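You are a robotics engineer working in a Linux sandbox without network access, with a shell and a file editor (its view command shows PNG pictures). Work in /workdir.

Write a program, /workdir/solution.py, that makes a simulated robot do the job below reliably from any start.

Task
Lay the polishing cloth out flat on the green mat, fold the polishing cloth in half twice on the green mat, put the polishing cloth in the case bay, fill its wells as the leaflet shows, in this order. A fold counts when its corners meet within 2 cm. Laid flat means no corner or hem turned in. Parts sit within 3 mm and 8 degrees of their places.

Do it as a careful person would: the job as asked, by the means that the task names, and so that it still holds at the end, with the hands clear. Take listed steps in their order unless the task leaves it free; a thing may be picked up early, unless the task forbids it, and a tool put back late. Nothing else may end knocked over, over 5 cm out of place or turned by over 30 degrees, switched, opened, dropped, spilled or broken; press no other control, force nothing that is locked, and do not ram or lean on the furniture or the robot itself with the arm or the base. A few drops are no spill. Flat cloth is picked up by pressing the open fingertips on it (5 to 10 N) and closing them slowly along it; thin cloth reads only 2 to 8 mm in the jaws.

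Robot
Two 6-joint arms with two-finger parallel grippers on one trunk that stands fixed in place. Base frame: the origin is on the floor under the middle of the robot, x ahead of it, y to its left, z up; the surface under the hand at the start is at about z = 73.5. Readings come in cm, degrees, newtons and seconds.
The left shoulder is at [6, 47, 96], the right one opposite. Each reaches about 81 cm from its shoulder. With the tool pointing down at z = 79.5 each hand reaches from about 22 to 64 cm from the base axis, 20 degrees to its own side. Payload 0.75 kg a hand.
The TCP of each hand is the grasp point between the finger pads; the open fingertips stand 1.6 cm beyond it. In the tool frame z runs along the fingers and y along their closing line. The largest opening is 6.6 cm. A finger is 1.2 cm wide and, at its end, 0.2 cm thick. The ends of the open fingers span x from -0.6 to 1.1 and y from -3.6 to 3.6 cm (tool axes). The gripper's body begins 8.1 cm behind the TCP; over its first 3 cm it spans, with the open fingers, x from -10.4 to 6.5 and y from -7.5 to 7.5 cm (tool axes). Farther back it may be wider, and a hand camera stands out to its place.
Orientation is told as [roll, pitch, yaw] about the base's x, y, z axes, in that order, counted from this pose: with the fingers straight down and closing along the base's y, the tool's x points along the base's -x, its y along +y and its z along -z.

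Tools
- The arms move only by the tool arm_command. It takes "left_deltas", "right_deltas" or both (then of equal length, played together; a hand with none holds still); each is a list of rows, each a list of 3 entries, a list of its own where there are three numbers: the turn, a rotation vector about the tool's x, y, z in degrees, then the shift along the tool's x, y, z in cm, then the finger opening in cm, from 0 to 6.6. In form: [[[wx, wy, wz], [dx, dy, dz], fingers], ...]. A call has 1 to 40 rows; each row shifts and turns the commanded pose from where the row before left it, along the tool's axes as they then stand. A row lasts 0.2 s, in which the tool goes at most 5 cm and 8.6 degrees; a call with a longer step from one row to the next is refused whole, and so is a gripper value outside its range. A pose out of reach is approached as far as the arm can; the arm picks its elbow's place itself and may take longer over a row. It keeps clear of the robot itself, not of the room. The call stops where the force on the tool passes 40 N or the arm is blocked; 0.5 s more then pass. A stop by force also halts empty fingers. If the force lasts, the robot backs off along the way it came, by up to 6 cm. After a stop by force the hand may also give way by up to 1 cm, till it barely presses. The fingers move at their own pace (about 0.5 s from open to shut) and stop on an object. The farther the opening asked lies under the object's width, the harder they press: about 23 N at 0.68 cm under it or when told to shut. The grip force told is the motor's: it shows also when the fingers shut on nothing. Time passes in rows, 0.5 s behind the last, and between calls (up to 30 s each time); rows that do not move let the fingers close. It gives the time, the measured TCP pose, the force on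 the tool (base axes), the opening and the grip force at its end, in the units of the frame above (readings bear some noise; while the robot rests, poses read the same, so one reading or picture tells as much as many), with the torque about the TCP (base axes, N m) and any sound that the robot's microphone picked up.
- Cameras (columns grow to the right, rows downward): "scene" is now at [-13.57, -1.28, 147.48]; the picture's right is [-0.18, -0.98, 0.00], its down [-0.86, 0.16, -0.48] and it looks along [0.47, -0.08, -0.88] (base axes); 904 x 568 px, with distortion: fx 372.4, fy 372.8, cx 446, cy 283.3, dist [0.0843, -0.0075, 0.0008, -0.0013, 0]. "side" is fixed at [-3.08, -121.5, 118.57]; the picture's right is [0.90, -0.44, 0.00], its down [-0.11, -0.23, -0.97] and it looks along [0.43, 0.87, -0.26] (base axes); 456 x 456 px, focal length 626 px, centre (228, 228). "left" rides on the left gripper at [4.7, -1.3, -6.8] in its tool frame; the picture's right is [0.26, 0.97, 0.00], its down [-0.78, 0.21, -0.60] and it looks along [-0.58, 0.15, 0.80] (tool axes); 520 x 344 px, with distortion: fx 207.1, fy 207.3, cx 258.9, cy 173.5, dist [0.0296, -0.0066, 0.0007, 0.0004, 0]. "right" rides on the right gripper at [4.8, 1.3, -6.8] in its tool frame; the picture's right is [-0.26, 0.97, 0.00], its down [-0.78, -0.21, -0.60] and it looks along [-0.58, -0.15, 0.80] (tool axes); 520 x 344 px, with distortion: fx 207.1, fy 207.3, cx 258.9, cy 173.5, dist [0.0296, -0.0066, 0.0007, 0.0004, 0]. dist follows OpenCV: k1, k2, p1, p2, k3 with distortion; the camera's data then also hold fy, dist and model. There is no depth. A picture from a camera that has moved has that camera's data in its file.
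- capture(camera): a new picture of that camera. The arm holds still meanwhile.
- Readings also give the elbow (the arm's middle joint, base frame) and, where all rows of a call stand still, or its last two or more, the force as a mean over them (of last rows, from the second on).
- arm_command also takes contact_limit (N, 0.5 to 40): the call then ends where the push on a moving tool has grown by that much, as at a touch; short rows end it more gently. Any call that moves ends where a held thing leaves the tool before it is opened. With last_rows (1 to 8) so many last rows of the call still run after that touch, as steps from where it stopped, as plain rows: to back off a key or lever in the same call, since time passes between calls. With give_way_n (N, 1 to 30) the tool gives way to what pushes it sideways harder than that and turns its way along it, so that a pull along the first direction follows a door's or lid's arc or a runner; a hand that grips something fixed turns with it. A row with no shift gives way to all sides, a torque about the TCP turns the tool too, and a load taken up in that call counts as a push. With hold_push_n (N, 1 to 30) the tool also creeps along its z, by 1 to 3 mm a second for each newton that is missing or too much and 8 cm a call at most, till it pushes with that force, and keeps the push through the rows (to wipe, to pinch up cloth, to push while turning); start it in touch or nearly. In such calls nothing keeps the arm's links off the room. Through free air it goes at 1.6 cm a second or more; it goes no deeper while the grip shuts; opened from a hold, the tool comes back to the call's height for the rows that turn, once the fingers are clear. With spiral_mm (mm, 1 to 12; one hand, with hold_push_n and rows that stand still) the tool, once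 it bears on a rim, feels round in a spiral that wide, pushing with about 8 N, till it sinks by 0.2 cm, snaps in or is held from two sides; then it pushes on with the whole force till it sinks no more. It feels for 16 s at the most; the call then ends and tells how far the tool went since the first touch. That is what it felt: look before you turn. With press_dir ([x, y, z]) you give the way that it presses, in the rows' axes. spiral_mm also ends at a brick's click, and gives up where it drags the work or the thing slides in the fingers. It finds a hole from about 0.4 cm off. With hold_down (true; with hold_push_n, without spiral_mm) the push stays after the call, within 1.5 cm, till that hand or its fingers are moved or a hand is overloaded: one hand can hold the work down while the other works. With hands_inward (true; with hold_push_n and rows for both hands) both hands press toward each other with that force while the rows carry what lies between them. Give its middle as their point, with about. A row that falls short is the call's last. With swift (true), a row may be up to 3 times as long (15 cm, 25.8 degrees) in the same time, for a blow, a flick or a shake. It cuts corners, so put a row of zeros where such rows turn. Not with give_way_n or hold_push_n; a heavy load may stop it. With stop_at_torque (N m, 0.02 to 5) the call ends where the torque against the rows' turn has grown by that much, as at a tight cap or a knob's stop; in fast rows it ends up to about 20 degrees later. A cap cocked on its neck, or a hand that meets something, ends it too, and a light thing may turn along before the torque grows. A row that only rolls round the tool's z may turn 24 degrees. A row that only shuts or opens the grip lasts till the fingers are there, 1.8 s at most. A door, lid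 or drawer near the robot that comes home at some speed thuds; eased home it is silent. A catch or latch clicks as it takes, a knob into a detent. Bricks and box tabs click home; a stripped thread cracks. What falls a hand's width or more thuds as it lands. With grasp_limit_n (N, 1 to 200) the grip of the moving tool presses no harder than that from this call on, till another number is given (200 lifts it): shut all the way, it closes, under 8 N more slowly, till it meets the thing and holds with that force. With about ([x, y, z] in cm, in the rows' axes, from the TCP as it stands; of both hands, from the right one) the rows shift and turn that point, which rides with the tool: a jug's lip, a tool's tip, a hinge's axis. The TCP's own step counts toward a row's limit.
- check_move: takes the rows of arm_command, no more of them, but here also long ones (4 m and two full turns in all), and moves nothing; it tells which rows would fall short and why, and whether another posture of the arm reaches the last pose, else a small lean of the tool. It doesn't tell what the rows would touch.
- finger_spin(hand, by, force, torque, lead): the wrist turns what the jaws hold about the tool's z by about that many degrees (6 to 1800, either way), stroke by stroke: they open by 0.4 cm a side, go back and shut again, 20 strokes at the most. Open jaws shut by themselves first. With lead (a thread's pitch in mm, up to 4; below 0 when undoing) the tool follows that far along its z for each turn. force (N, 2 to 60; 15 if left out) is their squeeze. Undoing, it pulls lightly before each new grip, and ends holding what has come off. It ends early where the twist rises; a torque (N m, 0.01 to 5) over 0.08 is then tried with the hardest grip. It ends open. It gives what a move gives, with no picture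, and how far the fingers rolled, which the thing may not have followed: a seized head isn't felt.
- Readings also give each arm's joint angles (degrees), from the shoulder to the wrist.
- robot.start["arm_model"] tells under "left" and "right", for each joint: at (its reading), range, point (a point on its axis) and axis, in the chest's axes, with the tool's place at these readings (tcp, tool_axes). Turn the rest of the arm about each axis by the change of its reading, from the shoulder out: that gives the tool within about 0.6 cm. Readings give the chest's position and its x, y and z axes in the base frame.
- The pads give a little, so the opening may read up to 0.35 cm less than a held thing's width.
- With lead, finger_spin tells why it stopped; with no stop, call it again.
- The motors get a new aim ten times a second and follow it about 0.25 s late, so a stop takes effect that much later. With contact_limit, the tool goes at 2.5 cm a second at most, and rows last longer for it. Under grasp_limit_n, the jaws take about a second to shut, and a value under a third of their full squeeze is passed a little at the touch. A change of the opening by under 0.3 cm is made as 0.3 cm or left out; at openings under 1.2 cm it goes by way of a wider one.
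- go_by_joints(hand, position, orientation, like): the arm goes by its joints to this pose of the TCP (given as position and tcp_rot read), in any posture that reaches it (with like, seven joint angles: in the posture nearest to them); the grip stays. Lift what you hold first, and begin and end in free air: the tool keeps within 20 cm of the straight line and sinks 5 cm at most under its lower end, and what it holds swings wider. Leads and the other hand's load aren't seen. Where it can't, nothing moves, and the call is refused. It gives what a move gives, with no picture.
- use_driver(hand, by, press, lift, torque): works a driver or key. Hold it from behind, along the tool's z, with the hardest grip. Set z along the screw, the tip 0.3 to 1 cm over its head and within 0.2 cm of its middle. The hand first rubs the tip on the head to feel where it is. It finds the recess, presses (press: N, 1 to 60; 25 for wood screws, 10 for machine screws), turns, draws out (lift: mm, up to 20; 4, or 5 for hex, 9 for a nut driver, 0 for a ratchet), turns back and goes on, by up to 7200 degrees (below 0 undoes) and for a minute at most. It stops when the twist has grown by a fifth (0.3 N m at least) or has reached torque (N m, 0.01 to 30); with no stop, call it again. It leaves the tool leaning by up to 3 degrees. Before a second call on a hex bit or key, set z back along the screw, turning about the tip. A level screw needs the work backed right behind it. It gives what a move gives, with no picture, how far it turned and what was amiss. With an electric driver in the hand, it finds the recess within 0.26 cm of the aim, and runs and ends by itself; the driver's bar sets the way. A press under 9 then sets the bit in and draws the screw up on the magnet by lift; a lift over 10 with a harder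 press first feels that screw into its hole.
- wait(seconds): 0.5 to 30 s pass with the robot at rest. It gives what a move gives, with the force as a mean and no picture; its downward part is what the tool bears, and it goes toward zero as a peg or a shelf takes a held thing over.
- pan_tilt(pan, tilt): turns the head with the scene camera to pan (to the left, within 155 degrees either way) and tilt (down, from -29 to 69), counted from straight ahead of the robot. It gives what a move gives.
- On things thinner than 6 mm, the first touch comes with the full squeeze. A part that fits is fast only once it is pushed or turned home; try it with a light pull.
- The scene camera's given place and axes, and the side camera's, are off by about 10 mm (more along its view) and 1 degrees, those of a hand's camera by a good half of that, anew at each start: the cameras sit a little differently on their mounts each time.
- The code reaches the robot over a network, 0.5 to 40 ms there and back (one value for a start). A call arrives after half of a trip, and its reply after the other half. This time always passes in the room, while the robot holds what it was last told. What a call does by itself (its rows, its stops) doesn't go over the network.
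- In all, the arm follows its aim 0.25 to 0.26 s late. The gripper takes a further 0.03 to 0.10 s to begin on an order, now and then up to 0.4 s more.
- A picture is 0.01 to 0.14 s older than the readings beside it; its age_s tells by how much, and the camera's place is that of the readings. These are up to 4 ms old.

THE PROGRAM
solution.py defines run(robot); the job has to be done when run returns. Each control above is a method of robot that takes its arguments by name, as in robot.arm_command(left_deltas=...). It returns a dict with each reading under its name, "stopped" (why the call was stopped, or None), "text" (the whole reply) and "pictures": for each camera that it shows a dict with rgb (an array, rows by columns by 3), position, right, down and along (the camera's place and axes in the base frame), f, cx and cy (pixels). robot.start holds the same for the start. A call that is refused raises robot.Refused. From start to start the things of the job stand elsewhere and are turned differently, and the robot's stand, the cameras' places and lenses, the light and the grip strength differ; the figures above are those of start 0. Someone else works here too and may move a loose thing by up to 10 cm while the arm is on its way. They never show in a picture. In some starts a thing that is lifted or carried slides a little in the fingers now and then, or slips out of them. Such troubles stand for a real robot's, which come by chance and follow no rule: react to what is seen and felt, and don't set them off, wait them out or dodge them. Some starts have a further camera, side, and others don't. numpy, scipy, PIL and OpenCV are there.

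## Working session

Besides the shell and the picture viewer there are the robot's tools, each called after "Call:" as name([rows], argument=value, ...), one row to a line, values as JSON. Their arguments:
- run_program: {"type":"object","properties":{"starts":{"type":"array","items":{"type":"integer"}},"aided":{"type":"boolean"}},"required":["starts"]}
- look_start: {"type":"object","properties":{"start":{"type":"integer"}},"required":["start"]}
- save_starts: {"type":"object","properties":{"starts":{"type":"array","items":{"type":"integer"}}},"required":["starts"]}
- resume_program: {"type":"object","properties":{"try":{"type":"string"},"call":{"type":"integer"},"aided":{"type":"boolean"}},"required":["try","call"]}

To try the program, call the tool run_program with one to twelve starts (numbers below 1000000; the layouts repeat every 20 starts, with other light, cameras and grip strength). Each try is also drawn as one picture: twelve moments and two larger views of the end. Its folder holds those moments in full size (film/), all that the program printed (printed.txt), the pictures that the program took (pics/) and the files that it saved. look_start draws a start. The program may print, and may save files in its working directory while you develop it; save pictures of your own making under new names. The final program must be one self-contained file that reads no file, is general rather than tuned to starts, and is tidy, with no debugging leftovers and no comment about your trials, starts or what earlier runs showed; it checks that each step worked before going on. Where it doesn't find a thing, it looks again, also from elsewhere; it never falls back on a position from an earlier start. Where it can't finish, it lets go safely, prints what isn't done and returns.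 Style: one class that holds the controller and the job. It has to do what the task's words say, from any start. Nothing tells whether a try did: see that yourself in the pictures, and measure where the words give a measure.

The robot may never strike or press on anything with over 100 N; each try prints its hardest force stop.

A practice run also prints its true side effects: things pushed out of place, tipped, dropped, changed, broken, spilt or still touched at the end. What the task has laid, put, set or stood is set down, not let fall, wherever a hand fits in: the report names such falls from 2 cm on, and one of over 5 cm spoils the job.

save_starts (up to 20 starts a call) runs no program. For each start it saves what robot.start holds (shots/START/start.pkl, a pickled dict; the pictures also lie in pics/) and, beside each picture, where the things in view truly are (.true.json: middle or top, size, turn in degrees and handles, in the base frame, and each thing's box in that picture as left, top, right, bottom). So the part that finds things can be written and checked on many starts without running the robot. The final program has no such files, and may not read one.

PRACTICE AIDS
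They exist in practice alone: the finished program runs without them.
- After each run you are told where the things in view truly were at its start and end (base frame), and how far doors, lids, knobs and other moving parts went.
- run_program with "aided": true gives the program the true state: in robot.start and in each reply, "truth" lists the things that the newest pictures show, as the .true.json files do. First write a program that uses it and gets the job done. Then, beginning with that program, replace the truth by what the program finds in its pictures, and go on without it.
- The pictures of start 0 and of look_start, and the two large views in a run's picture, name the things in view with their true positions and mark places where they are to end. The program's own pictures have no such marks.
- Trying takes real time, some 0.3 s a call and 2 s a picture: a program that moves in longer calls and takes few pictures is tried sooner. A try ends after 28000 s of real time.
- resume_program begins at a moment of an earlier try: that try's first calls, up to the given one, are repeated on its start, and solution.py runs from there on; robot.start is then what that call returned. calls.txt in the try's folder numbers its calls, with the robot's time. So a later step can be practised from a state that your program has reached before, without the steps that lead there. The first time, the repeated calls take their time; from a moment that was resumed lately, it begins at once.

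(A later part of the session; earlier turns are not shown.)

```bash
cd /workdir; cat src/20_cams.py src/30_cloth_sight.py
```

```text
    # --------------------------------------------------------------- cameras

    @staticmethod
    def camera_of(picture):
        u, _, v = np.linalg.svd(np.array([picture["right"], picture["down"], picture["along"]], float).T)
        lens = np.array([[picture["f"], 0, picture["cx"]], [0, picture.get("fy", picture["f"]), picture["cy"]],
                         [0, 0, 1.0]])
        return {"at": np.array(picture["position"], float), "axes": u @ v, "lens": lens,
                "dist": np.array(picture.get("dist", np.zeros(5)), float),
                "rgb": np.asarray(picture["rgb"], np.float32)}

    @staticmethod
    def moved(camera, change):
        return dict(camera, at=camera["at"] + change[:3], axes=turn(change[3:6]) @ camera["axes"])

    @staticmethod
    def project(camera, points):
        local = (points - camera["at"]) @ camera["axes"]
        depth = np.maximum(local[..., 2], 1e-3)
        x, y = local[..., 0] / depth, local[..., 1] / depth
        k1, k2, p1, p2 = camera["dist"][:4]
        r2 = np.minimum(x * x + y * y, 4)
        scale = 1 + k1 * r2 + k2 * r2 * r2
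        plane = np.stack([x * scale + 2 * p1 * x * y + p2 * (r2 + 2 * x * x),
                          y * scale + 2 * p2 * x * y + p1 * (r2 + 2 * y * y)], -1)
        return plane * np.diag(camera["lens"])[:2] + camera["lens"][:2, 2]

    @staticmethod
    def on_plane(camera, pixels, z):
        flat = cv2.undistortPoints(np.array(pixels, float).reshape(-1, 1, 2), camera["lens"], camera["dist"])
        rays = np.c_[flat[:, 0], np.ones(len(flat))] @ camera["axes"].T
        return camera["at"] + rays * ((z - camera["at"][2]) / rays[:, 2])[:, None]

    @staticmethod
    def sample(image, pixels):
        pixels = np.clip(pixels, -9, 9999).astype(np.float32)
        return cv2.remap(image, pixels[..., 0], pixels[..., 1], cv2.INTER_LINEAR, borderValue=0)

    @staticmethod
    def chroma(rgb):
        """Log ratios of red and of blue to green."""
        log = np.log(rgb + 4)
        return log[..., 0] - log[..., 1], log[..., 2] - log[..., 1]

    def look(self, name):
        """A new picture with the best known pose of its camera."""
        camera = self.camera_of(self.robot.capture(camera=name)["pictures"][name])
        camera["rgb"] *= self.gains[name].astype(np.float32)
        camera["name"] = name
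        if name == "scene":
            return self.moved(camera, self.head_error)
        offset, axes = self.told_mount[name]
        tool = camera["axes"] @ axes.T
        camera["read"] = (camera["at"] - tool @ offset, tool)
        return self.mounted(camera, self.true_pose(name, *camera["read"]))

    def mounted(self, camera, pose):
        offset, axes = self.mount[camera["name"]]
        return dict(camera, at=pose[0] + pose[1] @ offset, axes=pose[1] @ axes)

    def pose_behind(self, camera):
        """The pose of the hand that carries this camera."""
        offset, axes = self.mount[camera["name"]]
        tool = camera["axes"] @ axes.T
        return camera["at"] - tool @ offset, tool

    def edge_hits(self, camera, points, outward, width, strength):
        """Search across model edges, width pixels to each side.

        strength(inside, outside) rates the colours on both sides of a place.
        Gives the best pixels, the edges' normals in the picture and the ratings.
        """
        pixels = self.project(camera, points)
        normals = unit(self.project(camera, points + outward * 1e-2) - pixels)
        steps = np.arange(-width - 2, width + 2.01, 0.25)
        lines = pixels[:, None] + normals[:, None] * steps[None, :, None]
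        colours = self.sample(cv2.GaussianBlur(camera["rgb"], (0, 0), 0.7), lines)
        rating = strength(colours[:, :-16], colours[:, 16:]) * (colours.sum(-1).min(1) > 0)[:, None]
        peak = rating * np.abs(colours[:, 11:-5] - colours[:, 5:-11]).sum(-1)
        rows, best = np.arange(len(points)), peak.argmax(1)
        return lines[rows, best + 8], normals, rating[rows, best]

    def fit_camera(self, camera, edges, widths, spread):
        """Correct a camera's pose on known edges: a list of (points, along, outward, strength).

        spread tells how far each of the six numbers may be off, 0 for none.
        Gives the change, and for each point whether it was seen in its place.
        """
        points, along = (np.concatenate([edge[i] for edge in edges]) for i in (0, 1))
        change, seen = np.zeros(6), np.zeros(len(points), bool)
        for width in widths:
            guess = self.moved(camera, change)
            found = [self.edge_hits(guess, p, out, width, strength) for p, _, out, strength in edges]
            hits, _, rating = (np.concatenate(column) for column in zip(*found))
            good = rating > 0
            if good.sum() < 12:
                return change, np.zeros(len(points), bool)
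            tangent = unit(self.project(guess, points + along * 1e-2) - self.project(guess, points))
            across = tangent[:, ::-1] * vec(1, -1)

            def misses(x):
                return ((self.project(self.moved(camera, x), points) - hits) * across).sum(1)

            def costs(x, scale):
                off = misses(x * spread)[good] / max(scale, 0.5)
                return np.r_[np.sign(off) * np.sqrt(np.log1p(off ** 2)), x / 2]

            for scale in (width / 3, width / 8):
                change = spread * least_squares(costs, change / np.maximum(spread, 1e-9), args=(scale,), max_nfev=15).x
            seen = good & (np.abs(misses(change)) < 1.2)
        return change, seen

    # ----------------------------------------------------------- calibration

    @staticmethod
    def finger_edges(opening):
        """Points on the fingertips' outline as the hand's camera sees it, with tangents and normals."""
        points, along, outward = [], [], []
        for side in (1, -1):
            front, back = vec(0.486, opening / 2, 0), vec(-0.486, opening / 2 - 0.01, -0.02)
            rim = front + vec(0, 0.19, 0)
            for a, b, out in ((front, back, vec(0, -1, 0)), (rim, rim + vec(0.62, 1.27, -3), vec(1, 0, 0.2)),
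                              (back, back + vec(-1.09, 0.31, -3), vec(-0.3, -1, 0))):
                mirror = vec(1, side, 1)
                points += [(a + (b - a) * f) * mirror for f in np.linspace(0.15, 0.85, 8)]
                along += [(b - a) * mirror] * 8
                outward += [out * mirror] * 8
        return np.array(points), np.array(along), np.array(outward)

    def calibrate_mount(self, camera):
        """Find where a hand's camera sits from its view of the open fingers."""
        hand = camera["name"]
        view = dict(camera, at=self.told_mount[hand][0], axes=self.told_mount[hand][1])
        points, along, outward = self.finger_edges(self.reading[hand + "_opening"])
        normals = unit(self.project(view, points + outward * 1e-2) - self.project(view, points))
        light = cv2.GaussianBlur(np.log(view["rgb"][..., 1] + 25), (0, 0), 2)
        axis = np.arange(-2.2, 2.21, 0.17)
        shifts = np.stack(np.meshgrid(axis, axis, axis), -1).reshape(-1, 3)
        pixels = self.project(view, points[None] - shifts[:, None])
        contrast = self.sample(light, pixels + 3 * normals) - self.sample(light, pixels - 3 * normals)
        view["at"] = view["at"] + shifts[np.clip(contrast, 0, 0.6).mean(1).argmax()]

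        def brighter(inside, outside):
            return 1.0 * (outside[..., 1] > 1.25 * inside[..., 1] + 4)

        change, seen = self.fit_camera(view, [(points, along, outward, brighter)], (6, 3, 2),
                                       vec(1, 1, 1, 0.2, 0.2, 0.2))
        if seen.mean() < 0.7:
            return False
        view = self.moved(view, change)
        self.mount[hand] = (view["at"], view["axes"])
        return True

    def on_mat(self, x, y, z=MAT_Z):
        return at_height(self.mat + self.mat_axes @ vec(x, y, 0), z)

    def mat_edges(self):
        def green_to_wood(inside, outside):
            red, blue = self.chroma(outside)
            return 1.0 * ((self.chroma(inside)[0] < -0.22) & (inside[..., 1] > 35) & (red > -0.14) & (red < 0.26)
                          & (blue < -0.06) & (outside[..., 0] > 1.35 * inside[..., 0]))

        edges = []
        for angle in (0, 90, 180, 270):
            out, along = self.mat_axes @ toward(angle), self.mat_axes @ toward(angle + 90)
            points = self.mat + out * MAT / 2 + along * np.linspace(-17.5, 17.5, 30)[:, None]
            edges.append((points, np.tile(along, (30, 1)), np.tile(out, (30, 1)), green_to_wood))
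        return edges

    def fit_to_mat(self, camera, widths, spread):
        """The change that puts the camera right by the mat's edges, or None if too few show."""
        change, seen = self.fit_camera(camera, self.mat_edges(), widths, spread)
        sides = np.sort(seen.reshape(4, -1).sum(1))
        return change if sides[1] >= 7 and sides.sum() >= 45 else None

    def balance_colours(self, camera):
        """Set a camera's gains so that the mat has its known colour."""
        grid = np.array([[self.on_mat(x, y) for x in range(-16, 17, 2)] for y in range(-16, 17, 2)])
        colours = self.sample(camera["rgb"], self.project(camera, grid)).reshape(-1, 3)
        colours = colours[(self.chroma(colours)[0] < -0.25) & (colours[:, 1] > 55)]
        if len(colours) > 30:
            gains = vec(71, 114, 94) / np.median(colours, 0)
            self.gains[camera["name"]] = self.gains[camera["name"]] * gains / gains[1]

    def find_mat(self, camera):
        red, _ = self.chroma(cv2.GaussianBlur(camera["rgb"], (0, 0), 1.2))
        green = (red < -0.27) & (camera["rgb"][..., 1] > camera["rgb"][..., 2]) & (camera["rgb"][..., 1] > 45)
        green = cv2.morphologyEx(green.astype(np.uint8), cv2.MORPH_OPEN, np.ones((3, 3), np.uint8))
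        outlines = cv2.findContours(green, cv2.RETR_EXTERNAL, cv2.CHAIN_APPROX_NONE)[0]
        for outline in sorted(outlines, key=cv2.contourArea, reverse=True)[:3]:
            points = self.on_plane(camera, outline[:, 0], MAT_Z)[:, :2].astype(np.float32)
            centre, size, angle = cv2.minAreaRect(points)
            if max(abs(s - MAT) for s in size) < 4:
                self.mat, self.mat_axes = at_height(centre, MAT_Z), turn(UP * wrap(angle, 90))
                return True
        return False

    def calibrate_head(self):
        """Find the mat and set the scene camera right by it."""
        for pan, tilt in ((0, 48), (15, 44), (-15, 52)):
            self.reading = self.robot.pan_tilt(pan=pan, tilt=tilt)
            camera = self.look("scene")
            if self.find_mat(camera):
                change = self.fit_to_mat(camera, (6, 3, 2), vec(1, 1, 1, 0.7, 0.7, 1.5))
                if change is not None:
                    self.head_error = change
                    self.balance_colours(self.moved(camera, change))
                    return True
        return False

    def calibrate_arm(self, hand):
        """Look at the mat from two places to learn the camera's mount and the arm's error."""
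        side = SIDE[hand]
        mounted = False
        for x, y, z, yaw in ((-12, 9, 25, -30), (3, 15, 25, -90), (-13, 12, 20, -60), (-8, 14, 30, -45)):
            point = self.on_mat(x, y * side, TABLE_Z + z)
            axes = self.leaning(hand, point, yaw * side)
            if axes is None:
                continue
            self.move(hand, point, axes, OPEN, 4.8, rest=2)
            camera = self.look(hand)
            mounted = mounted or self.calibrate_mount(camera)
            camera = self.mounted(camera, self.true_pose(hand, *camera["read"]))
            change = self.fit_to_mat(camera, (26, 12, 5, 2), vec(1, 1, 0.7, 3, 3, 3)) if mounted else None
            if change is not None:
                camera = self.moved(camera, change)
                self.note_arm_error(hand, camera["read"], self.pose_behind(camera))
                if len(self.arm_errors[hand]) == 1:
                    self.balance_colours(camera)
                else:
                    break
        self.park(hand)
        return bool(self.arm_errors[hand])


    # ------------------------------------------------------ seeing the cloth

    def behind_fingers(self, camera):
        """The pixels of a hand's picture that its fingers cover."""
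        point, axes = self.pose_behind(camera)
        gap = self.reading[camera["name"] + "_opening"] / 2
        shape = np.array([[x, gap + y, z] for xs, ys, z in (((-0.6, 0.6), (-0.1, 0.3), 0.1), ((-2.4, 1.7), (0, 2.4), -5))
                          for x in xs for y in ys])
        covered = np.zeros(camera["rgb"].shape[:2], np.uint8)
        for side in (1, -1):
            pixels = self.project(camera, point + (shape * vec(1, side, 1)) @ axes.T)
            cv2.fillConvexPoly(covered, cv2.convexHull(np.clip(pixels, -999, 1999).astype(np.int32)), 1)
        return covered

    def cloth_outline(self, camera, centre=None, z=MAT_Z + 0.1):
        """The cloth's outline from above, anticlockwise in steps of 0.2, and which of it is in plain view.

        With a centre, only the part near it. None if no cloth shows.
        """
        if centre is None:
            cell, (x, y) = 0.125, np.meshgrid(np.arange(-30, 32, 0.125), np.arange(-24, 52, 0.125))
        else:
            middle = (centre - self.mat) @ self.mat_axes
            cell, (x, y) = 0.06, np.meshgrid(*(middle[i] + np.arange(-11, 11, 0.06) for i in (0, 1)))
        ground = np.stack([x, y, np.full_like(x, z - MAT_Z)], -1) @ self.mat_axes.T + self.mat
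        pixels = self.project(camera, ground)
        rgb = cv2.GaussianBlur(self.sample(camera["rgb"], pixels), (0, 0), 1)
        plain = 1 - (self.behind_fingers(camera) if camera["name"] in HANDS else 0 * camera["rgb"][..., 0])
        plain = (self.sample(plain.astype(np.float32), pixels) > 0.99).astype(np.uint8)
        red, blue = self.chroma(rgb)
        over_mat = np.maximum(abs(x), abs(y)) < MAT / 2 - 0.6
        mask = np.where(over_mat, (red > 0.06) & (rgb[..., 0] > 35), (red > 0.29) & (red - blue > 0.62)) & plain
        mask = cv2.morphologyEx(mask, cv2.MORPH_CLOSE, np.ones((5, 5), np.uint8))
        outlines = cv2.findContours(mask, cv2.RETR_EXTERNAL, cv2.CHAIN_APPROX_NONE)[0]
        outline = max(outlines, key=cv2.contourArea, default=None)
        if outline is None or cv2.contourArea(outline) * cell ** 2 < (60 if centre is None else 6):
            return None
        if cv2.contourArea(outline, oriented=True) < 0:
            outline = outline[::-1]
        cells = outline[:, 0, 1], outline[:, 0, 0]
        plain = cv2.erode(plain, np.ones((7, 7), np.uint8), borderValue=0)[cells]
        points = sum(np.roll(ground[cells], shift, 0) for shift in (-2, -1, 0, 1, 2)) / 5
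        length = np.r_[0, np.cumsum(norm(np.roll(points, -1, 0) - points))]
        stations = np.arange(0, length[-1], 0.2)
        points = np.stack([np.interp(stations, length[:-1], points[:, i]) for i in range(3)], -1)
        return points, np.interp(stations, length[:-1], plain) > 0.9

    @staticmethod
    def corners_of(outline):
        """The outline's corners: tip, inward heading, angle, blunt (tip to outline) and both straight runs."""
        points, plain = outline
        ahead, behind = (unit(np.roll(points, shift, 0) - points) for shift in (-12, 12))
        sharp = np.where(np.cross(ahead, behind)[:, 2] > 0, (ahead * behind).sum(1), -1)
        peaks = sharp >= np.max([np.roll(sharp, shift) for shift in range(-10, 11)], 0)
        corners = []
        for i in np.flatnonzero(peaks & (sharp > -0.75) & plain):
            lines = []
            for way in (1, -1):
                run = (i + way * np.arange(4, 160)) % len(points)
                near = points[run[:15]][plain[run[:15]]]
                if len(near) < 7:
                    break
                along = np.linalg.svd(near - near.mean(0))[2][0]
                along = along * np.sign(along @ (near[-1] - near[0]))
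                off = np.abs(np.cross(along, points[run] - near.mean(0))[:, 2])
                bent = np.flatnonzero(off > 0.25 + 0.016 * np.arange(len(run)))
                lines.append((near.mean(0), along, 0.2 * (4 + (bent[0] if len(bent) else len(run)))))
            if len(lines) < 2 or abs(np.cross(lines[0][1], lines[1][1])[2]) < 0.3:
                continue
            (a, u, run_ahead), (b, v, run_behind) = lines
            tip = a + u * np.cross(b - a, v)[2] / np.cross(u, v)[2]
            blunt = norm(points - tip).min()
            corners.append({"tip": tip if blunt < 0.8 else points[i], "yaw": heading(u + v), "blunt": blunt,
                            "angle": np.degrees(np.arccos(u @ v)), "runs": (run_ahead, run_behind)})
        return corners

    @staticmethod
    def corner_doubt(corner):
        """How unlike a true corner of the cloth this is; under 1 it is a good one."""
        return (abs(corner["angle"] - 88) / 25 + max(0, corner["blunt"] - 0.3) / 0.4
                + max(0, 6 - min(corner["runs"])) / 4 + max(0, 12 - max(corner["runs"])) / 20)

    def see_cloth(self):
        """The cloth's outline, corners (the best first), area and enclosing box; None if it does not show."""
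        self.park()
        outline = self.cloth_outline(self.look("scene"))
        if outline is None:
            return None
        flat = outline[0][:, :2].astype(np.float32)
        box = cv2.minAreaRect(flat)
        return {"outline": outline[0], "corners": sorted(self.corners_of(outline), key=self.corner_doubt),
                "area": cv2.contourArea(flat), "sides": sorted(box[1]),
                "box": np.array([at_height(p, MAT_Z) for p in cv2.boxPoints(box)])}

    def box_corner(self, sight, way):
        """The cloth's corner that lies farthest along the heading way; its doubt is high if it is amiss."""
        ideal = max(sight["box"], key=lambda p: p @ toward(way))
        corner = min(sight["corners"], key=lambda c: norm(c["tip"] - ideal), default=None)
        if corner is None or norm(corner["tip"] - ideal) > 4:
            return {"tip": ideal, "yaw": way + 180, "blunt": 4, "angle": 90, "runs": (0, 0)}
        return corner

    def overhang(self, sight):
        return np.abs((sight["outline"] - self.mat) @ self.mat_axes)[:, :2].max() - MAT / 2

    def corner_from_hand(self, hand, corner):
        """The same corner as the hand's camera shows it, or None."""
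        outline = self.cloth_outline(self.look_placed(hand), corner["tip"])

        def unlike(other):
            return norm(other["tip"] - corner["tip"]) / 3 + abs(wrap(other["yaw"] - corner["yaw"])) / 60

        best = min(self.corners_of(outline) if outline else [], key=unlike, default=None)
        return best if best and unlike(best) < 1.3 else None
```

```bash
cd /workdir; cat src/40_cloth_hand.py src/45_flat.py
```

```text
    # ----------------------------------------------------- handling the cloth

    def surface(self, point):
        return MAT_Z if np.abs((point - self.mat) @ self.mat_axes)[:2].max() < MAT / 2 else TABLE_Z

    def corner_spot(self, hand, corner, inset, skew=0):
        """Where and how to pinch a corner with level fingertips, best across its middle line; or None."""
        point = corner["tip"] + toward(corner["yaw"]) * inset
        point = at_height(point, self.surface(point))
        out = self.bearing(hand, point)
        options = []
        for change in range(-180, 180, 10):
            yaw = corner["yaw"] + skew + change
            if abs(wrap(yaw - out)) > 130:
                continue
            way = np.sign(np.cos(np.radians(yaw - out)))
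            for lean in range(0, 39 if way > 0 else 31, 2):
                if self.reaches(hand, point - UP * 1.2, tool_axes(yaw, lean * way)):
                    if self.clearance(point, tool_axes(yaw, lean * way)) > 0.8:
                        options.append((lean / 2 + abs(wrap(change, 180)) + abs(wrap(yaw - out)) / 20, yaw, lean * way))
                    break
        return (point, tool_axes(*min(options)[1:])) if options else None

    def press(self, points):
        """Sink the fingertips from just over {hand: point} till they press on it."""
        free = {h: self.reading[h + "_ft_force"][2] for h in points}
        steps = {h: np.clip(0.45 * (norm((points[h] - self.shoulder[h])[:2]) / 50) ** 2, 0.18, 0.45) for h in points}
        sunk = dict.fromkeys(points, 0)
        while steps:
            before, way = {h: self.pose(h)[0] - points[h] for h in steps}, {}
            for h, off in before.items():
                step = steps[h] * (1.6 if off[2] > 0.9 and self.reading[h + "_ft_force"][2] - free[h] < 5 else 1)
                sunk[h] += step
                way[h] = (self.aim(h)[0] - UP * step - at_height(off, 0) * 0.6 * (off[2] > 0.6), self.aim(h)[1], None)
            self.play(self.route([way]))
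            for h, off in before.items():
                push, height = self.reading[h + "_ft_force"][2] - free[h], self.pose(h)[0][2] - points[h][2]
                stalled = off[2] - height < steps[h] / 2
                if push > (6 if stalled else 12) + 8 * (height > 0.7) or sunk[h] > 2.5:
                    del steps[h]

    def touch_down(self, spots):
        """Bring the fingertips down on {hand: (point, axes)} and press them on."""
        sinking, free = dict(spots), None
        for height in (3.2, 2.4, 1.8, 1.3):
            self.steer({h: (point + UP * height, axes) for h, (point, axes) in sinking.items()})
            free = free or {h: self.reading[h + "_ft_force"][2] for h in spots}
            sinking = {h: spot for h, spot in sinking.items() if self.reading[h + "_ft_force"][2] - free[h] < 16}
            if not sinking:
                return
        self.press({h: point for h, (point, _) in sinking.items()})

    def holds_cloth(self, hand):
        return self.opening[hand] == 0 and self.reading[hand + "_opening"] > 0.06

    def pinch(self, spots):
        """Press the open fingers on {hand: (point, axes)}, shut them and lift a little; True if all hold."""
        self.touch_down(spots)
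        self.grip({h: [0, 0] for h in spots})
        self.play(self.route([{h: (point + UP * 2.6, axes, 0) for h, (point, axes) in spots.items()}], 0.8))
        self.grip({h: [0] for h in spots})
        self.trace("pinch", spots)
        return all(self.holds_cloth(h) for h in spots)

    def take_corners(self, corners, inset=1.1):
        """Pinch {hand: corner} and lift them a little; False if one cannot be had."""
        corners, doubts = dict(corners), {h: self.own_doubt(corners[h]) for h in corners}
        for more, skew in ((0, 0), (0.3, 0), (0.5, 40), (0.8, -40)):
            spots = {h: self.corner_spot(h, corners[h], inset + more, skew) for h in corners if not self.holds_cloth(h)}
            if None in spots.values():
                return False
            self.approach({h: (point + UP * 4.5, axes) for h, (point, axes) in spots.items()}, OPEN)
            for h in spots:
                corners[h] = self.corner_from_hand(h, corners[h])
                spots[h] = corners[h] and self.corner_spot(h, corners[h], inset + more, skew)
                if spots[h] is None:
                    return False
                self.grip_turn[h] = yaw_of(spots[h][1]) - corners[h]["yaw"]
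                self.grip_doubt[h] = min(self.own_doubt(corners[h]), doubts[h])
            self.approach({h: (point + UP * 4, axes) for h, (point, axes) in spots.items()}, 4.6 + 2 * more)
            self.pinch(spots)
            if all(self.holds_cloth(h) for h in corners):
                return True
        return False

    def held_station(self, hand, point, inward, least=0):
        """The station at which the held corner's middle line points inward, as far as the wrist turns."""
        yaw, out = self.station(hand)[1], self.bearing(hand, point)
        return point, np.clip(yaw + wrap(inward + self.grip_turn[hand] - yaw), out - 140, out + 140), least

    def let_go(self, *hands, opening=5.5):
        """Open the fingers and lift them off the cloth."""
        self.let_go_at = [(self.pose(h)[0], self.grip_doubt[h]) for h in hands if self.holds_cloth(h)]
        self.grip({h: np.minimum([2, 4, 5.5, 5.5], opening) for h in hands})
        self.play(self.route([{h: (self.aim(h)[0] + UP * 6, self.aim(h)[1], None) for h in hands}], 1.7))

    def put_down(self):
        """Lower whatever the hands still hold of the cloth, and let go."""
        holding = [h for h in HANDS if self.holds_cloth(h)]
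        if len(holding) == 1 and self.pose(holding[0])[0][2] > MAT_Z + 6:
            self.park(*(h for h in HANDS if h not in holding))
            self.drag(holding[0])
        for _ in range(2):
            if any(self.pose(h)[0][2] > MAT_Z + 2 for h in holding):
                points = {h: self.aim(h)[0] for h in holding}
                self.carry([{h: (vec(min(p[0], self.mat[0]), p[1], MAT_Z + 1), self.station(h)[1], 0)
                             for h, p in points.items()}], 1.5)
        if holding:
            self.let_go(*holding)

    def hand_gap(self):
        return norm(self.pose("left")[0] - self.pose("right")[0])

    def draw_taut(self, stations_at, span, most, lag):
        """Part the hands till the cloth between them holds them back by lag; gives the span that it allows."""
        while span < most and self.carry([stations_at(span)], 1) and span - self.hand_gap() < lag:
            span += 0.7 if span - self.hand_gap() > lag - 0.7 or 26 < span < 33 else 1.3
        return self.hand_gap() - 0.3

    def trace(self, tag, hands):
        pass

    # ----------------------------------------------------- laying it out flat

    def is_flat(self, sight, doubt=1.3):
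        corners = [self.box_corner(sight, way) for way in (45, 135, 225, 315)]
        return (sight["area"] > 826 and self.overhang(sight) < 0.4 and abs(wrap(corners[0]["yaw"] + 135)) < 25
                and max(map(self.corner_doubt, corners)) < doubt)

    def held_doubts(self, corner):
        """The doubts with which this corner was taken, if a hand has just let go of it."""
        return [doubt for point, doubt in self.let_go_at if norm((corner["tip"] - point)[:2]) < 3.2]

    def own_doubt(self, corner):
        """Like corner_doubt, but a good corner stays trusted however the fingers have bent it."""
        return min([self.corner_doubt(corner)] + [max(doubt, 0.9) for doubt in self.held_doubts(corner)])

    def hem_to_take(self, sight):
        """The two corners that look most like the ends of one hem: (cost, corners, the way to lay it); or None.

        Only fresh, sure corners are laid toward the robot; else the free corners are laid there, within reach.
        """
        corners = [c for c in sight["corners"] if self.own_doubt(c) < 4.5]
        within = {h: [c for c in corners if self.corner_spot(h, c, 1.1)] for h in HANDS}
        options = []
        for left in within["left"]:
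            for right in within["right"]:
                hem = left["tip"] - right["tip"]
                if norm(hem) < 18 or abs(wrap(heading(hem) - 90)) > 75:
                    continue
                line = right["tip"] + hem * np.linspace(0.1, 0.9, 9)[:, None]
                astray = norm(line[:, None] - sight["outline"]).min(1).max()
                cost = (self.own_doubt(left) + self.own_doubt(right) + astray / 2 + max(0, 27 - norm(hem)) / 3
                        + 3 * (norm(hem) > CLOTH + 1.5))
                again = bool(self.held_doubts(left) and self.held_doubts(right))
                ahead = np.cross(hem, sight["outline"].mean(0) - right["tip"])[2] < 0
                way = 1 if ahead and cost < 2.2 and not again else -1
                options.append((cost + again * (0.5 if ahead else 3) - 0.7 * ahead, {"left": left, "right": right}, way))
        return min(options, key=lambda option: option[0], default=None)

    def drawing_goal(self):
        return vec(np.clip(self.mat[0] - 13, 34, 39), np.clip(self.mat[1] - 12, -5, 4), MAT_Z)

    def drag(self, hand):
        """Bring the held corner down at the drawing goal, so that the cloth trails behind it."""
        goal = self.drawing_goal()
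        back = heading(self.aim(hand)[0] - goal)
        self.carry([{hand: self.held_station(hand, at_height(goal + toward(back) * gap, z), back)}
                    for gap, z in ((6, MAT_Z + 3), (2.5, MAT_Z + 0.8), (0, MAT_Z + 0.3))])
        self.trace("dragged", [hand])

    def draw_out(self, sight):
        """Draw the cloth across the mat by one corner, which straightens the hems that meet there."""
        goal = self.drawing_goal()

        def cost(option):
            hand, c = option
            return (self.own_doubt(c) + abs(wrap(heading(c["tip"] - goal) - c["yaw"])) / 100
                    + (c["tip"][0] - goal[0]) / 30 + (hand == "right") + 2 * (norm(c["tip"] - goal) < 6))

        options = [(h, c) for c in sight["corners"] for h in HANDS if self.corner_spot(h, c, 1.1)]
        for hand, corner in sorted(options, key=cost)[:3]:
            self.trace("draw out %s" % (corner["tip"] - self.mat), [])
            if self.take_corners({hand: corner}):
                start, yaw, _ = self.station(hand)
                if hand == "right" or norm(start - goal) < 20 or abs(wrap(heading(start - goal) - corner["yaw"])) > 100:
                    top = vec(goal[0] + 10, goal[1] + (30 if hand == "left" else 10), MAT_Z + 30)
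                    self.carry([{hand: (start + UP * 6, yaw, 0)}, {hand: (top, yaw, 30)}])
                self.drag(hand)
                return
            self.park(hand)

    def hem_stations(self, x, y, height, span, way, least=0):
        """Both hands on a hem that lies across at x, with the cloth toward way (1 ahead, -1 behind)."""
        return {h: self.held_station(h, vec(x, y + SIDE[h] * span / 2, MAT_Z + height), -SIDE[h] * (90 - 45 * way),
                                     least) for h in HANDS}

    def laying_line(self):
        """The y at which to lay the cloth: within reach of both hands, its corners clear of the parts."""
        def cost(y):
            corner = {"tip": vec(self.mat[0] - 15.5, y - 15.5, MAT_Z), "yaw": 45}
            spot = self.corner_spot("right", corner, 1.1)
            return abs(y - 3) + (50 if spot is None else abs(wrap(yaw_of(spot[1]) - 45, 180)) / 5)

        return min(self.mat[1] + np.arange(-2, 2.6, 0.5), key=cost)

    def laying_path(self, span, way):
        """The stations that swing the hanging cloth's lower hem out and draw the rest flat behind it; or None."""
        y, height = self.laying_line() + max(0, span - CLOTH) / 2, CLOTH + 2.5
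        start, end, run = (self.mat[0] + 15, self.mat[0] - self.END, 12) if way > 0 else (self.mat[0] - 20, self.mat[0] + 11, 9)
        short = way * np.arange(0, 15, 0.5)
        end = next((x for x in end + short if self.ways_along([self.hem_stations(x, y, 0.3, span, way)] * 2)), end)
        for start in start - short:
            farthest = self.ways_along([self.hem_stations(start, y, height, span, way)] * 2)
            if farthest:
                lean = max(25, *(lean_of(axes) for _, axes, _ in farthest[0].values()))
                path = [self.hem_stations(start - way * run, y, height, span, way, lean)]
                path += [self.hem_stations(start + (end - start) * part, y, z, span, way, lean * (1 - part))
                         for part, z in ((0, height), (0.8, 6), (0.93, 1.5), (1, 0.3))]
                if self.ways_along(path, 1) and self.ways_along(path, 4.6):
                    return path
        return None

    END, RELEASE = 16, 0

    def lay_out(self, corners, way):
        """Hang the cloth from two corners and lay it down toward way."""
        path = self.take_corners(corners) and self.laying_path(CLOTH - 1, way)
        if not path:
            return
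        x, y, _ = (path[0]["left"][0] + path[0]["right"][0]) / 2
        lifted = {h: (point + UP * 4, yaw, lean) for h, (point, yaw, lean) in zip(HANDS, map(self.station, HANDS))}
        gap = min(self.hand_gap() - 0.5, 25.5)
        if not (self.carry([lifted, self.hem_stations(x, y, CLOTH - 7, min(gap, 24), way, 25)], 3.5)
                and self.carry([self.hem_stations(x, y, CLOTH + 3, gap, way, 25)], 1.4)):
            return
        span = self.draw_taut(lambda span: self.hem_stations(x, y, CLOTH + 3, span, way, 25), gap + 1, 44, 3.1)
        self.trace("hang %.1f way %d" % (span, way), HANDS)
        if not all(self.holds_cloth(h) for h in HANDS):
            return
        path = self.laying_path(span + 0.8, way)
        if path and self.carry(path[:1], 1):
            self.carry(path[1:], 4.6)
        self.trace("laid", HANDS)
        if all(self.holds_cloth(h) and self.pose(h)[0][2] < MAT_Z + 3 for h in HANDS):
            if way > 0 and self.RELEASE:
                self.smooth_corners()
            else:
                self.let_go(*HANDS)

    def smooth_corners(self):
        """Let go of the near corners by pressing them on the mat and stroking them out."""
        self.press({h: at_height(self.pose(h)[0], MAT_Z) for h in HANDS})
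        self.trace("pressed", HANDS)
        self.let_go_at = [(self.pose(h)[0], self.grip_doubt[h]) for h in HANDS]
        self.grip({h: [1, 1.6, 2.2] + ([3, 4, 4.6] if self.RELEASE == 1 else []) for h in HANDS})
        if self.RELEASE >= 2:
            way = {h: (self.aim(h)[0] + toward(135 * SIDE[h]) * (3, 5)[self.RELEASE - 2], self.aim(h)[1], 3) for h in HANDS}
            self.play(self.route([way], 0.5))
            self.trace("stroked", HANDS)
        self.play(self.route([{h: (self.pose(h)[0] + UP * 6, self.aim(h)[1], None) for h in HANDS}], 1.7))

    def lay_flat(self):
        """Lay the cloth out till it is seen to lie flat on the mat; gives that sight, or None."""
        drawn, last = False, None
        for attempt in range(14):
            sight = self.see_cloth()
            if sight is None:
                return None
            if self.is_flat(sight, 1.3 if attempt < 6 else 2.2):
                return sight
            hem = self.hem_to_take(sight)
            unmoved, last = last is not None and norm(sight["box"] - last["box"]).max() < 0.4, sight
            self.trace("hem %s" % (hem and (round(hem[0], 1), hem[2]),), [])
            drawn = hem is None or hem[0] > (9 if drawn else 5 if attempt else 2.5) or unmoved and not drawn
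            if drawn:
                self.draw_out(sight)
            else:
                self.lay_out(*hem[1:])
            self.put_down()
        return None
```

```bash
cd /workdir; cat src/50_fold.py src/90_job.py
```

```text
    # --------------------------------------------------------------- folding

    def level_spot(self, hand, point, yaw, least=0, skew=0, margin=2.4):
        """A pose on the mat with level fingertips, or None.

        It leans along its yaw as the reach needs, and turns up to skew away from the shoulder where that helps.
        """
        options = []
        for change in np.arange(0, skew + 1, 10):
            turned = yaw + change * np.sign(wrap(self.bearing(hand, point) - yaw))
            for lean in range(least, 43, 2):
                spot = at_height(point, MAT_Z + 0.1 + 0.49 * np.sin(np.radians(lean))), tool_axes(turned, lean)
                if self.reaches(hand, spot[0] - UP * 1.2, spot[1], margin):
                    if self.clearance(*spot, 4.8) > 0.6:
                        options.append((lean + change, spot))
                    break
        return min(options, key=lambda option: option[0])[1] if options else None

    def look_placed(self, hand):
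        """A hand's picture, with the arm's error learnt anew from the mat's edges in it."""
        camera = self.look(hand)
        change, seen = self.fit_camera(camera, self.mat_edges(), (12, 5, 2), vec(0.5, 0.5, 0.4, 1.5, 1.5, 1.5))
        if np.sort(seen.reshape(4, -1).sum(1))[1] >= 5:
            self.note_arm_error(hand, camera["read"], self.pose_behind(self.moved(camera, change)))
        return self.mounted(camera, self.true_pose(hand, *camera["read"]))

    def edge_middle(self, camera, middle, inward, slack_ahead=0.5):
        """The middle of a full-length edge of the cloth, as this camera shows it near middle; or None.

        What the edge lacks of its length lies in waves; slack_ahead is their share beyond the middle.
        """
        outline = self.cloth_outline(camera)
        if outline is None:
            return None
        along = np.cross(UP, inward)
        along *= np.sign(along[0])
        u, v = ((outline[0][outline[1]] - middle) @ axis for axis in (along, inward))
        near = v[(abs(u) < 3) & (abs(v) < 3)]
        if len(near) < 8:
            return None
        v = v - np.median(near)
        ends = [u[(abs(u - end * CLOTH / 2) < 3) & (v > 1.2) & (v < 4.5)] for end in (1, -1)]
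        if min(len(end) for end in ends) < 6:
            return None
        far, close = (np.median(end) for end in ends)
        self.trace("edge %.2f" % (far - close), [])
        slack = max(0, CLOTH + 0.2 - (far - close))
        return middle + along * ((far + close) / 2 + slack * (slack_ahead - 0.5)) + inward * np.median(near)

    def ridge_stations(self, centre, across, span, height, least=0):
        """Both hands facing each other on a ridge that runs from right to left with the heading across."""
        return {h: self.held_station(h, at_height(centre + toward(across) * SIDE[h] * span / 2, MAT_Z + height),
                                     across + 90 + 90 * SIDE[h], least) for h in HANDS}

    def edge_near(self, camera, point, inward):
        """The point moved along inward onto the cloth's edge, as this camera shows it; or None."""
        outline = self.cloth_outline(camera, point)
        if outline is None:
            return None
        u, v = ((outline[0][outline[1]] - point) @ axis for axis in (np.cross(UP, inward), inward))
        near = v[(abs(u) < 3) & (abs(v) < 2.5)]
        return point + inward * np.median(near) if len(near) >= 8 else None

    def ridge_path(self, end, across, span, way, least):
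        """The stations that hang a doubled cloth up by its ridge, swing it out and lay it, the ridge at end."""
        return [self.ridge_stations(end - toward(way) * back, across, span, height, least)
                for back, height in ((13, 17), (19, 15.5), (11, 8.3), (5, 3.5), (0, 1.2))]

    def strip_spots(self, hem, fold):
        """Where the hands take the once folded cloth: the left one at the hems, the right one near the fold."""
        across = unit(hem - fold)
        left = self.level_spot("left", hem, heading(across), 10, 0, 1.7)
        if left is None:
            return None
        least = min(42, 2 * round(lean_of(left[1]) / 2) + (14 if lean_of(left[1]) < 13 else 16))
        right = self.level_spot("right", fold + across * 2.1, heading(across), least, 50, 1.7)
        return right and {"left": left, "right": right}

    def fold_once(self, sight):
        """Lift the flat cloth by the middles of its side hems and lay it down doubled; True if it was laid."""
        middles = {h: (self.box_corner(sight, 45 * SIDE[h])["tip"] + self.box_corner(sight, 135 * SIDE[h])["tip"]) / 2
                   for h in HANDS}
        across = unit(middles["left"] - middles["right"])
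        inward = {h: -across * SIDE[h] for h in HANDS}
        self.approach({h: (p + UP * 14, self.leaning(h, p + UP * 14, heading(inward[h]))) for h, p in middles.items()}, OPEN)
        spots = {}
        for h in HANDS:
            middle = self.edge_middle(self.look_placed(h), middles[h], inward[h], 0.1)
            self.trace("middle %s %s" % (middles[h] - self.mat, middle is not None and middle - self.mat), [])
            spots[h] = None if middle is None else self.level_spot(h, middle + inward[h] * 1.1, heading(inward[h]), 0, 30)
            if spots[h] is None:
                return False
            self.grip_turn[h] = 0
        self.approach({h: (point + UP * 4, axes) for h, (point, axes) in spots.items()}, 4.8)
        if not self.pinch(spots):
            return False
        span, centre = self.hand_gap(), (spots["left"][0] + spots["right"][0]) / 2

        def path(end, span):
            stations = self.ridge_path(end, 90, span, 180, 20)
            return stations[:-1] + [self.ridge_stations(end, 90, span, 1.0)]

        def cost(end):
            spots = self.strip_spots(end + vec(14.6, 0, 0), end - vec(0.6, 0, 0))
            if spots is None:
                return 200
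            effort = lean_of(spots["left"][1]) + lean_of(spots["right"][1]) / 2 + abs(yaw_of(spots["right"][1]))
            off = abs(end[1] - self.mat[1])
            brink = max(0, self.mat[0] - 16.8 - end[0]) * 5 + max(0, off - 3) * 8
            return effort + off + brink + 40 * max(0, 1 - self.room_along(path(end, span + 0.5)))

        end = min((vec(max(self.mat[0] - x, 32), self.mat[1] + y, MAT_Z) for x in (16.8, 17.8)
                   for y in (-3.6, -3, -2, -1, 0, 1, 2, 3, 3.6)), key=cost)
        self.trace("strip at %s cost %.0f" % (end - self.mat, cost(end)), [])
        if not self.carry([self.ridge_stations(centre, heading(across), span, z) for z in (8, 17)] + path(end, span)[:1], 1.7):
            return False
        span = self.draw_taut(lambda span: path(end, span)[0], span, span + 6, 1.9)
        if not (all(self.holds_cloth(h) for h in HANDS) and self.carry(path(end, span)[1:], 3.5)):
            return False
        self.trace("laid", HANDS)
        self.let_go(*HANDS)
        return True

    def slide_back(self, hand, spot, shift):
        """Press the open fingertips on the top layer and slide it by shift."""
        point, axes = spot
        self.touch_down({hand: spot})
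        start, way = self.pose(hand)[0], unit(shift)
        for _ in range(12):
            gone = at_height(self.pose(hand)[0] - start, 0)
            rest = norm(shift) - gone @ way
            if rest < 0.15:
                break
            drift = gone - way * (gone @ way)
            self.move(hand, self.aim(hand)[0] + way * np.clip(rest, 0.3, 0.8) - drift * 1.5, step=0.4)
        end = self.pose(hand)[0]
        self.trace("slid %s" % (end - start), [])
        self.play(self.route([{hand: (at_height(end, self.aim(hand)[0][2]), axes, None)},
                              {hand: (end + UP * 3.5, axes, None)}], 0.8))

    def take_strip(self, sight):
        """Pinch the once folded cloth across its middle; True if both hands hold it."""
        hem, fold = ((self.box_corner(sight, way)["tip"] + self.box_corner(sight, -way)["tip"]) / 2 for way in (45, 135))
        across = unit(hem - fold)
        spots = self.strip_spots(hem, fold)
        if spots is None:
            return False

        def hover(left, right):
            return {h: (place, spots[h][1], 4.6) for h, place in (("left", left), ("right", right))}

        self.approach({h: place[:2] for h, place in hover(hem + UP * 12 - across * 3, fold + UP * 12 - across * 7).items()}, OPEN)
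        hem = self.edge_near(self.look_placed("left"), hem, across)
        fold = self.edge_near(self.look_placed("right"), fold, across)
        if hem is None or fold is None:
            return False
        self.play(self.route([hover(hem + UP * 4.5 - across * 1.6, fold + UP * 10 - across * 7)], 3))
        self.slide_back("left", (spots["left"][0] + across * ((hem - spots["left"][0]) @ across - 1.6), spots["left"][1]),
                        -across * self.SLIDE)
        self.play(self.route([hover(hem + UP * 4, fold + UP * 4), {"left": (None, None, None)}], 3))
        hem, fold = self.edge_near(self.look("left"), hem, across), self.edge_near(self.look("right"), fold, across)
        spots = None if hem is None or fold is None else self.strip_spots(hem - across * self.INSET, fold)
        if spots is None:
            return False
        self.grip_turn = {"left": 180, "right": 0}
        return self.pinch(spots)

    SLIDE, INSET = 1.4, 0.0

    def fold_again(self, sight):
        """Lift the once folded cloth across its middle and lay it down with the new fold toward the case."""
        if not self.take_strip(sight):
            return False
        span = self.hand_gap() - 0.2

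        def path(end, across):
            return [dict(station, left=station["left"][:2] + (0,))
                    for station in self.ridge_path(end, across, span, across - 90, 25)]

        def cost(place):
            end, across = place
            square = np.array([end + toward(across) * side + toward(across + 90) * back
                               for side in (-8.7, 6.7) for back in (-0.5, 15.2)])
            if np.abs((square - self.mat) @ self.mat_axes)[:, :2].max() > MAT / 2 - 0.2:
                return np.inf
            spot = self.level_spot("right", end - toward(across), across, 0, 10)
            room = -99 if spot is None else self.room_along(path(end, across))
            lean = 50 if room < -9 else lean_of(self.leaning("left", *path(end, across)[-1]["left"]))
            return (lean + (lean_of(spot[1]) if spot else 0) / 2) / 3 + across / 10 - (end - self.mat) @ vec(0.6, 0.2, 0) + 40 * max(0, 1 - room)

        places = [(self.on_mat(x, y), across) for x in (-3.5, -2, -0.5) for y in range(-13, 3) for across in (30, 45)
                  if abs(self.mat[1] + y - 3) < 6]
        end, across = min(places, key=cost)
        self.trace("square at %s %d cost %.0f" % (end - self.mat, across, cost((end, across))), [])
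        lifted = self.play(self.route([{h: (self.aim(h)[0] + UP * 14, self.aim(h)[1], None) for h in HANDS}], 1.5))
        if not (lifted and self.carry(path(end, across)[:1], 1.5) and self.carry(path(end, across)[1:], 3)):
            return False
        self.trace("laid", HANDS)
        self.let_go(*HANDS, opening=2)
        self.fold_heading = across - 90
        return True

    def stow_cloth(self, sight):
        """Pinch the folded cloth's last fold and draw it over the case's rim into the bay."""
        if not (self.survey() and self.place_by_case()):
            return False
        hand, bay = "right", self.in_case(*BAY[:2])
        case_error = self.arm_errors[hand][-1]
        ends = [self.box_corner(sight, self.fold_heading + way)["tip"] for way in (45, -45)]
        middle, yaw = (ends[0] + ends[1]) / 2, heading(ends[0] - ends[1])
        inward = toward(yaw + 90)
        spot = self.level_spot(hand, middle + inward * 0.7, yaw, 0, 10)
        if spot is None:
            return False
        self.approach({hand: (middle + UP * 7, spot[1])}, OPEN)
        for bite in (2.0, 2.4, 2.8):
            middle = self.edge_near(self.look_placed(hand), middle, inward)
            spot = None if middle is None else self.level_spot(hand, middle + inward * (bite - 0.6) / 2, yaw, 0, 10)
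            if spot is None:
                return False
            self.approach({hand: (spot[0] + UP * 4.5, spot[1])}, bite + 0.6)
            if self.pinch({hand: spot}):
                break
            self.approach({hand: (middle + UP * 7, spot[1])}, OPEN)
        else:
            return False
        self.grip_turn[hand] = yaw_of(spot[1]) - heading(inward)
        self.arm_errors[hand].append(case_error)
        tail, stations = middle + inward * 11, []
        for x, y, z in ((4.5, 14, 4.5), (3.5, 7, 4.5), (1.8, 0, 4.5), (1.2, -4, 3), (1, -6.8, 2)):
            point = at_height(bay + vec(x, y, 0), MAT_Z + z)
            while self.leaning(hand, point - UP, None) is None or lean_of(self.leaning(hand, point - UP, None)) > 40:
                point = point - toward(self.bearing(hand, point)) * 0.5
            tail = point + unit(at_height(tail - point, 0)) * 11
            stations.append({hand: self.held_station(hand, point, heading(tail - point))})
        if not self.carry(stations, 1.5):
            return False
        self.steer({hand: (point, self.aim(hand)[1])})
        self.trace("laid", [hand])
        self.let_go(hand, opening=3)
        return True

    # ---------------------------------------------------------------- the job

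    def is_strip(self, sight):
        return 410 < sight["area"] < 485 and sight["sides"][0] < 16.7 and 27.5 < sight["sides"][1] < 31.8

    def is_square(self, sight):
        return 185 < sight["area"] < 255 and sight["sides"][1] < 17.5

    def cloth_in_bay(self):
        if not self.survey():
            return False
        bay = self.in_case(*BAY[:2], FLOOR_Z)
        outline = self.cloth_outline(self.look("scene"), bay, FLOOR_Z + 0.6)
        if outline is None:
            return False
        local = (outline[0] - bay) @ self.case_axes
        area = cv2.contourArea(local[:, :2].astype(np.float32))
        self.trace("in bay: area %.0f from %s to %s" % (area, local.min(0)[:2], local.max(0)[:2]), [])
        return area > 120 and np.abs(local[:, :2]).max() < 10.6

    def do_cloth(self):
        """Lay the cloth flat, fold it twice and stow it; a step that fails is tried again, or all from the start."""
        steps = ((self.is_flat, self.fold_once), (self.is_strip, self.fold_again), (self.is_square, self.stow_cloth))
        for _ in range(3):
            stage, sight = 0, self.lay_flat()
            if sight is None:
                return False
            for _ in range(8):
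                finished = steps[stage][1](sight)
                self.put_down()
                if stage == 2 and self.cloth_in_bay():
                    return True
                sight = self.see_cloth()
                if sight and finished and stage < 2 and steps[stage + 1][0](sight):
                    stage += 1
                elif not (sight and steps[stage][0](sight)):
                    break
        return False

    def fill_well(self, name):
        for _ in range(4):
            if self.survey() and name in self.places and self.take_part(name) and self.insert_part(name):
                self.seated.append(name)
                return True
            if self.held:
                return False
        return False

    def work(self):
        self.park()
        if not (self.calibrate_head() and all(map(self.calibrate_arm, HANDS)) and self.survey()):
            return
        if not self.do_cloth():
            return
        for name in PARTS:
            if not self.fill_well(name):
                return
```

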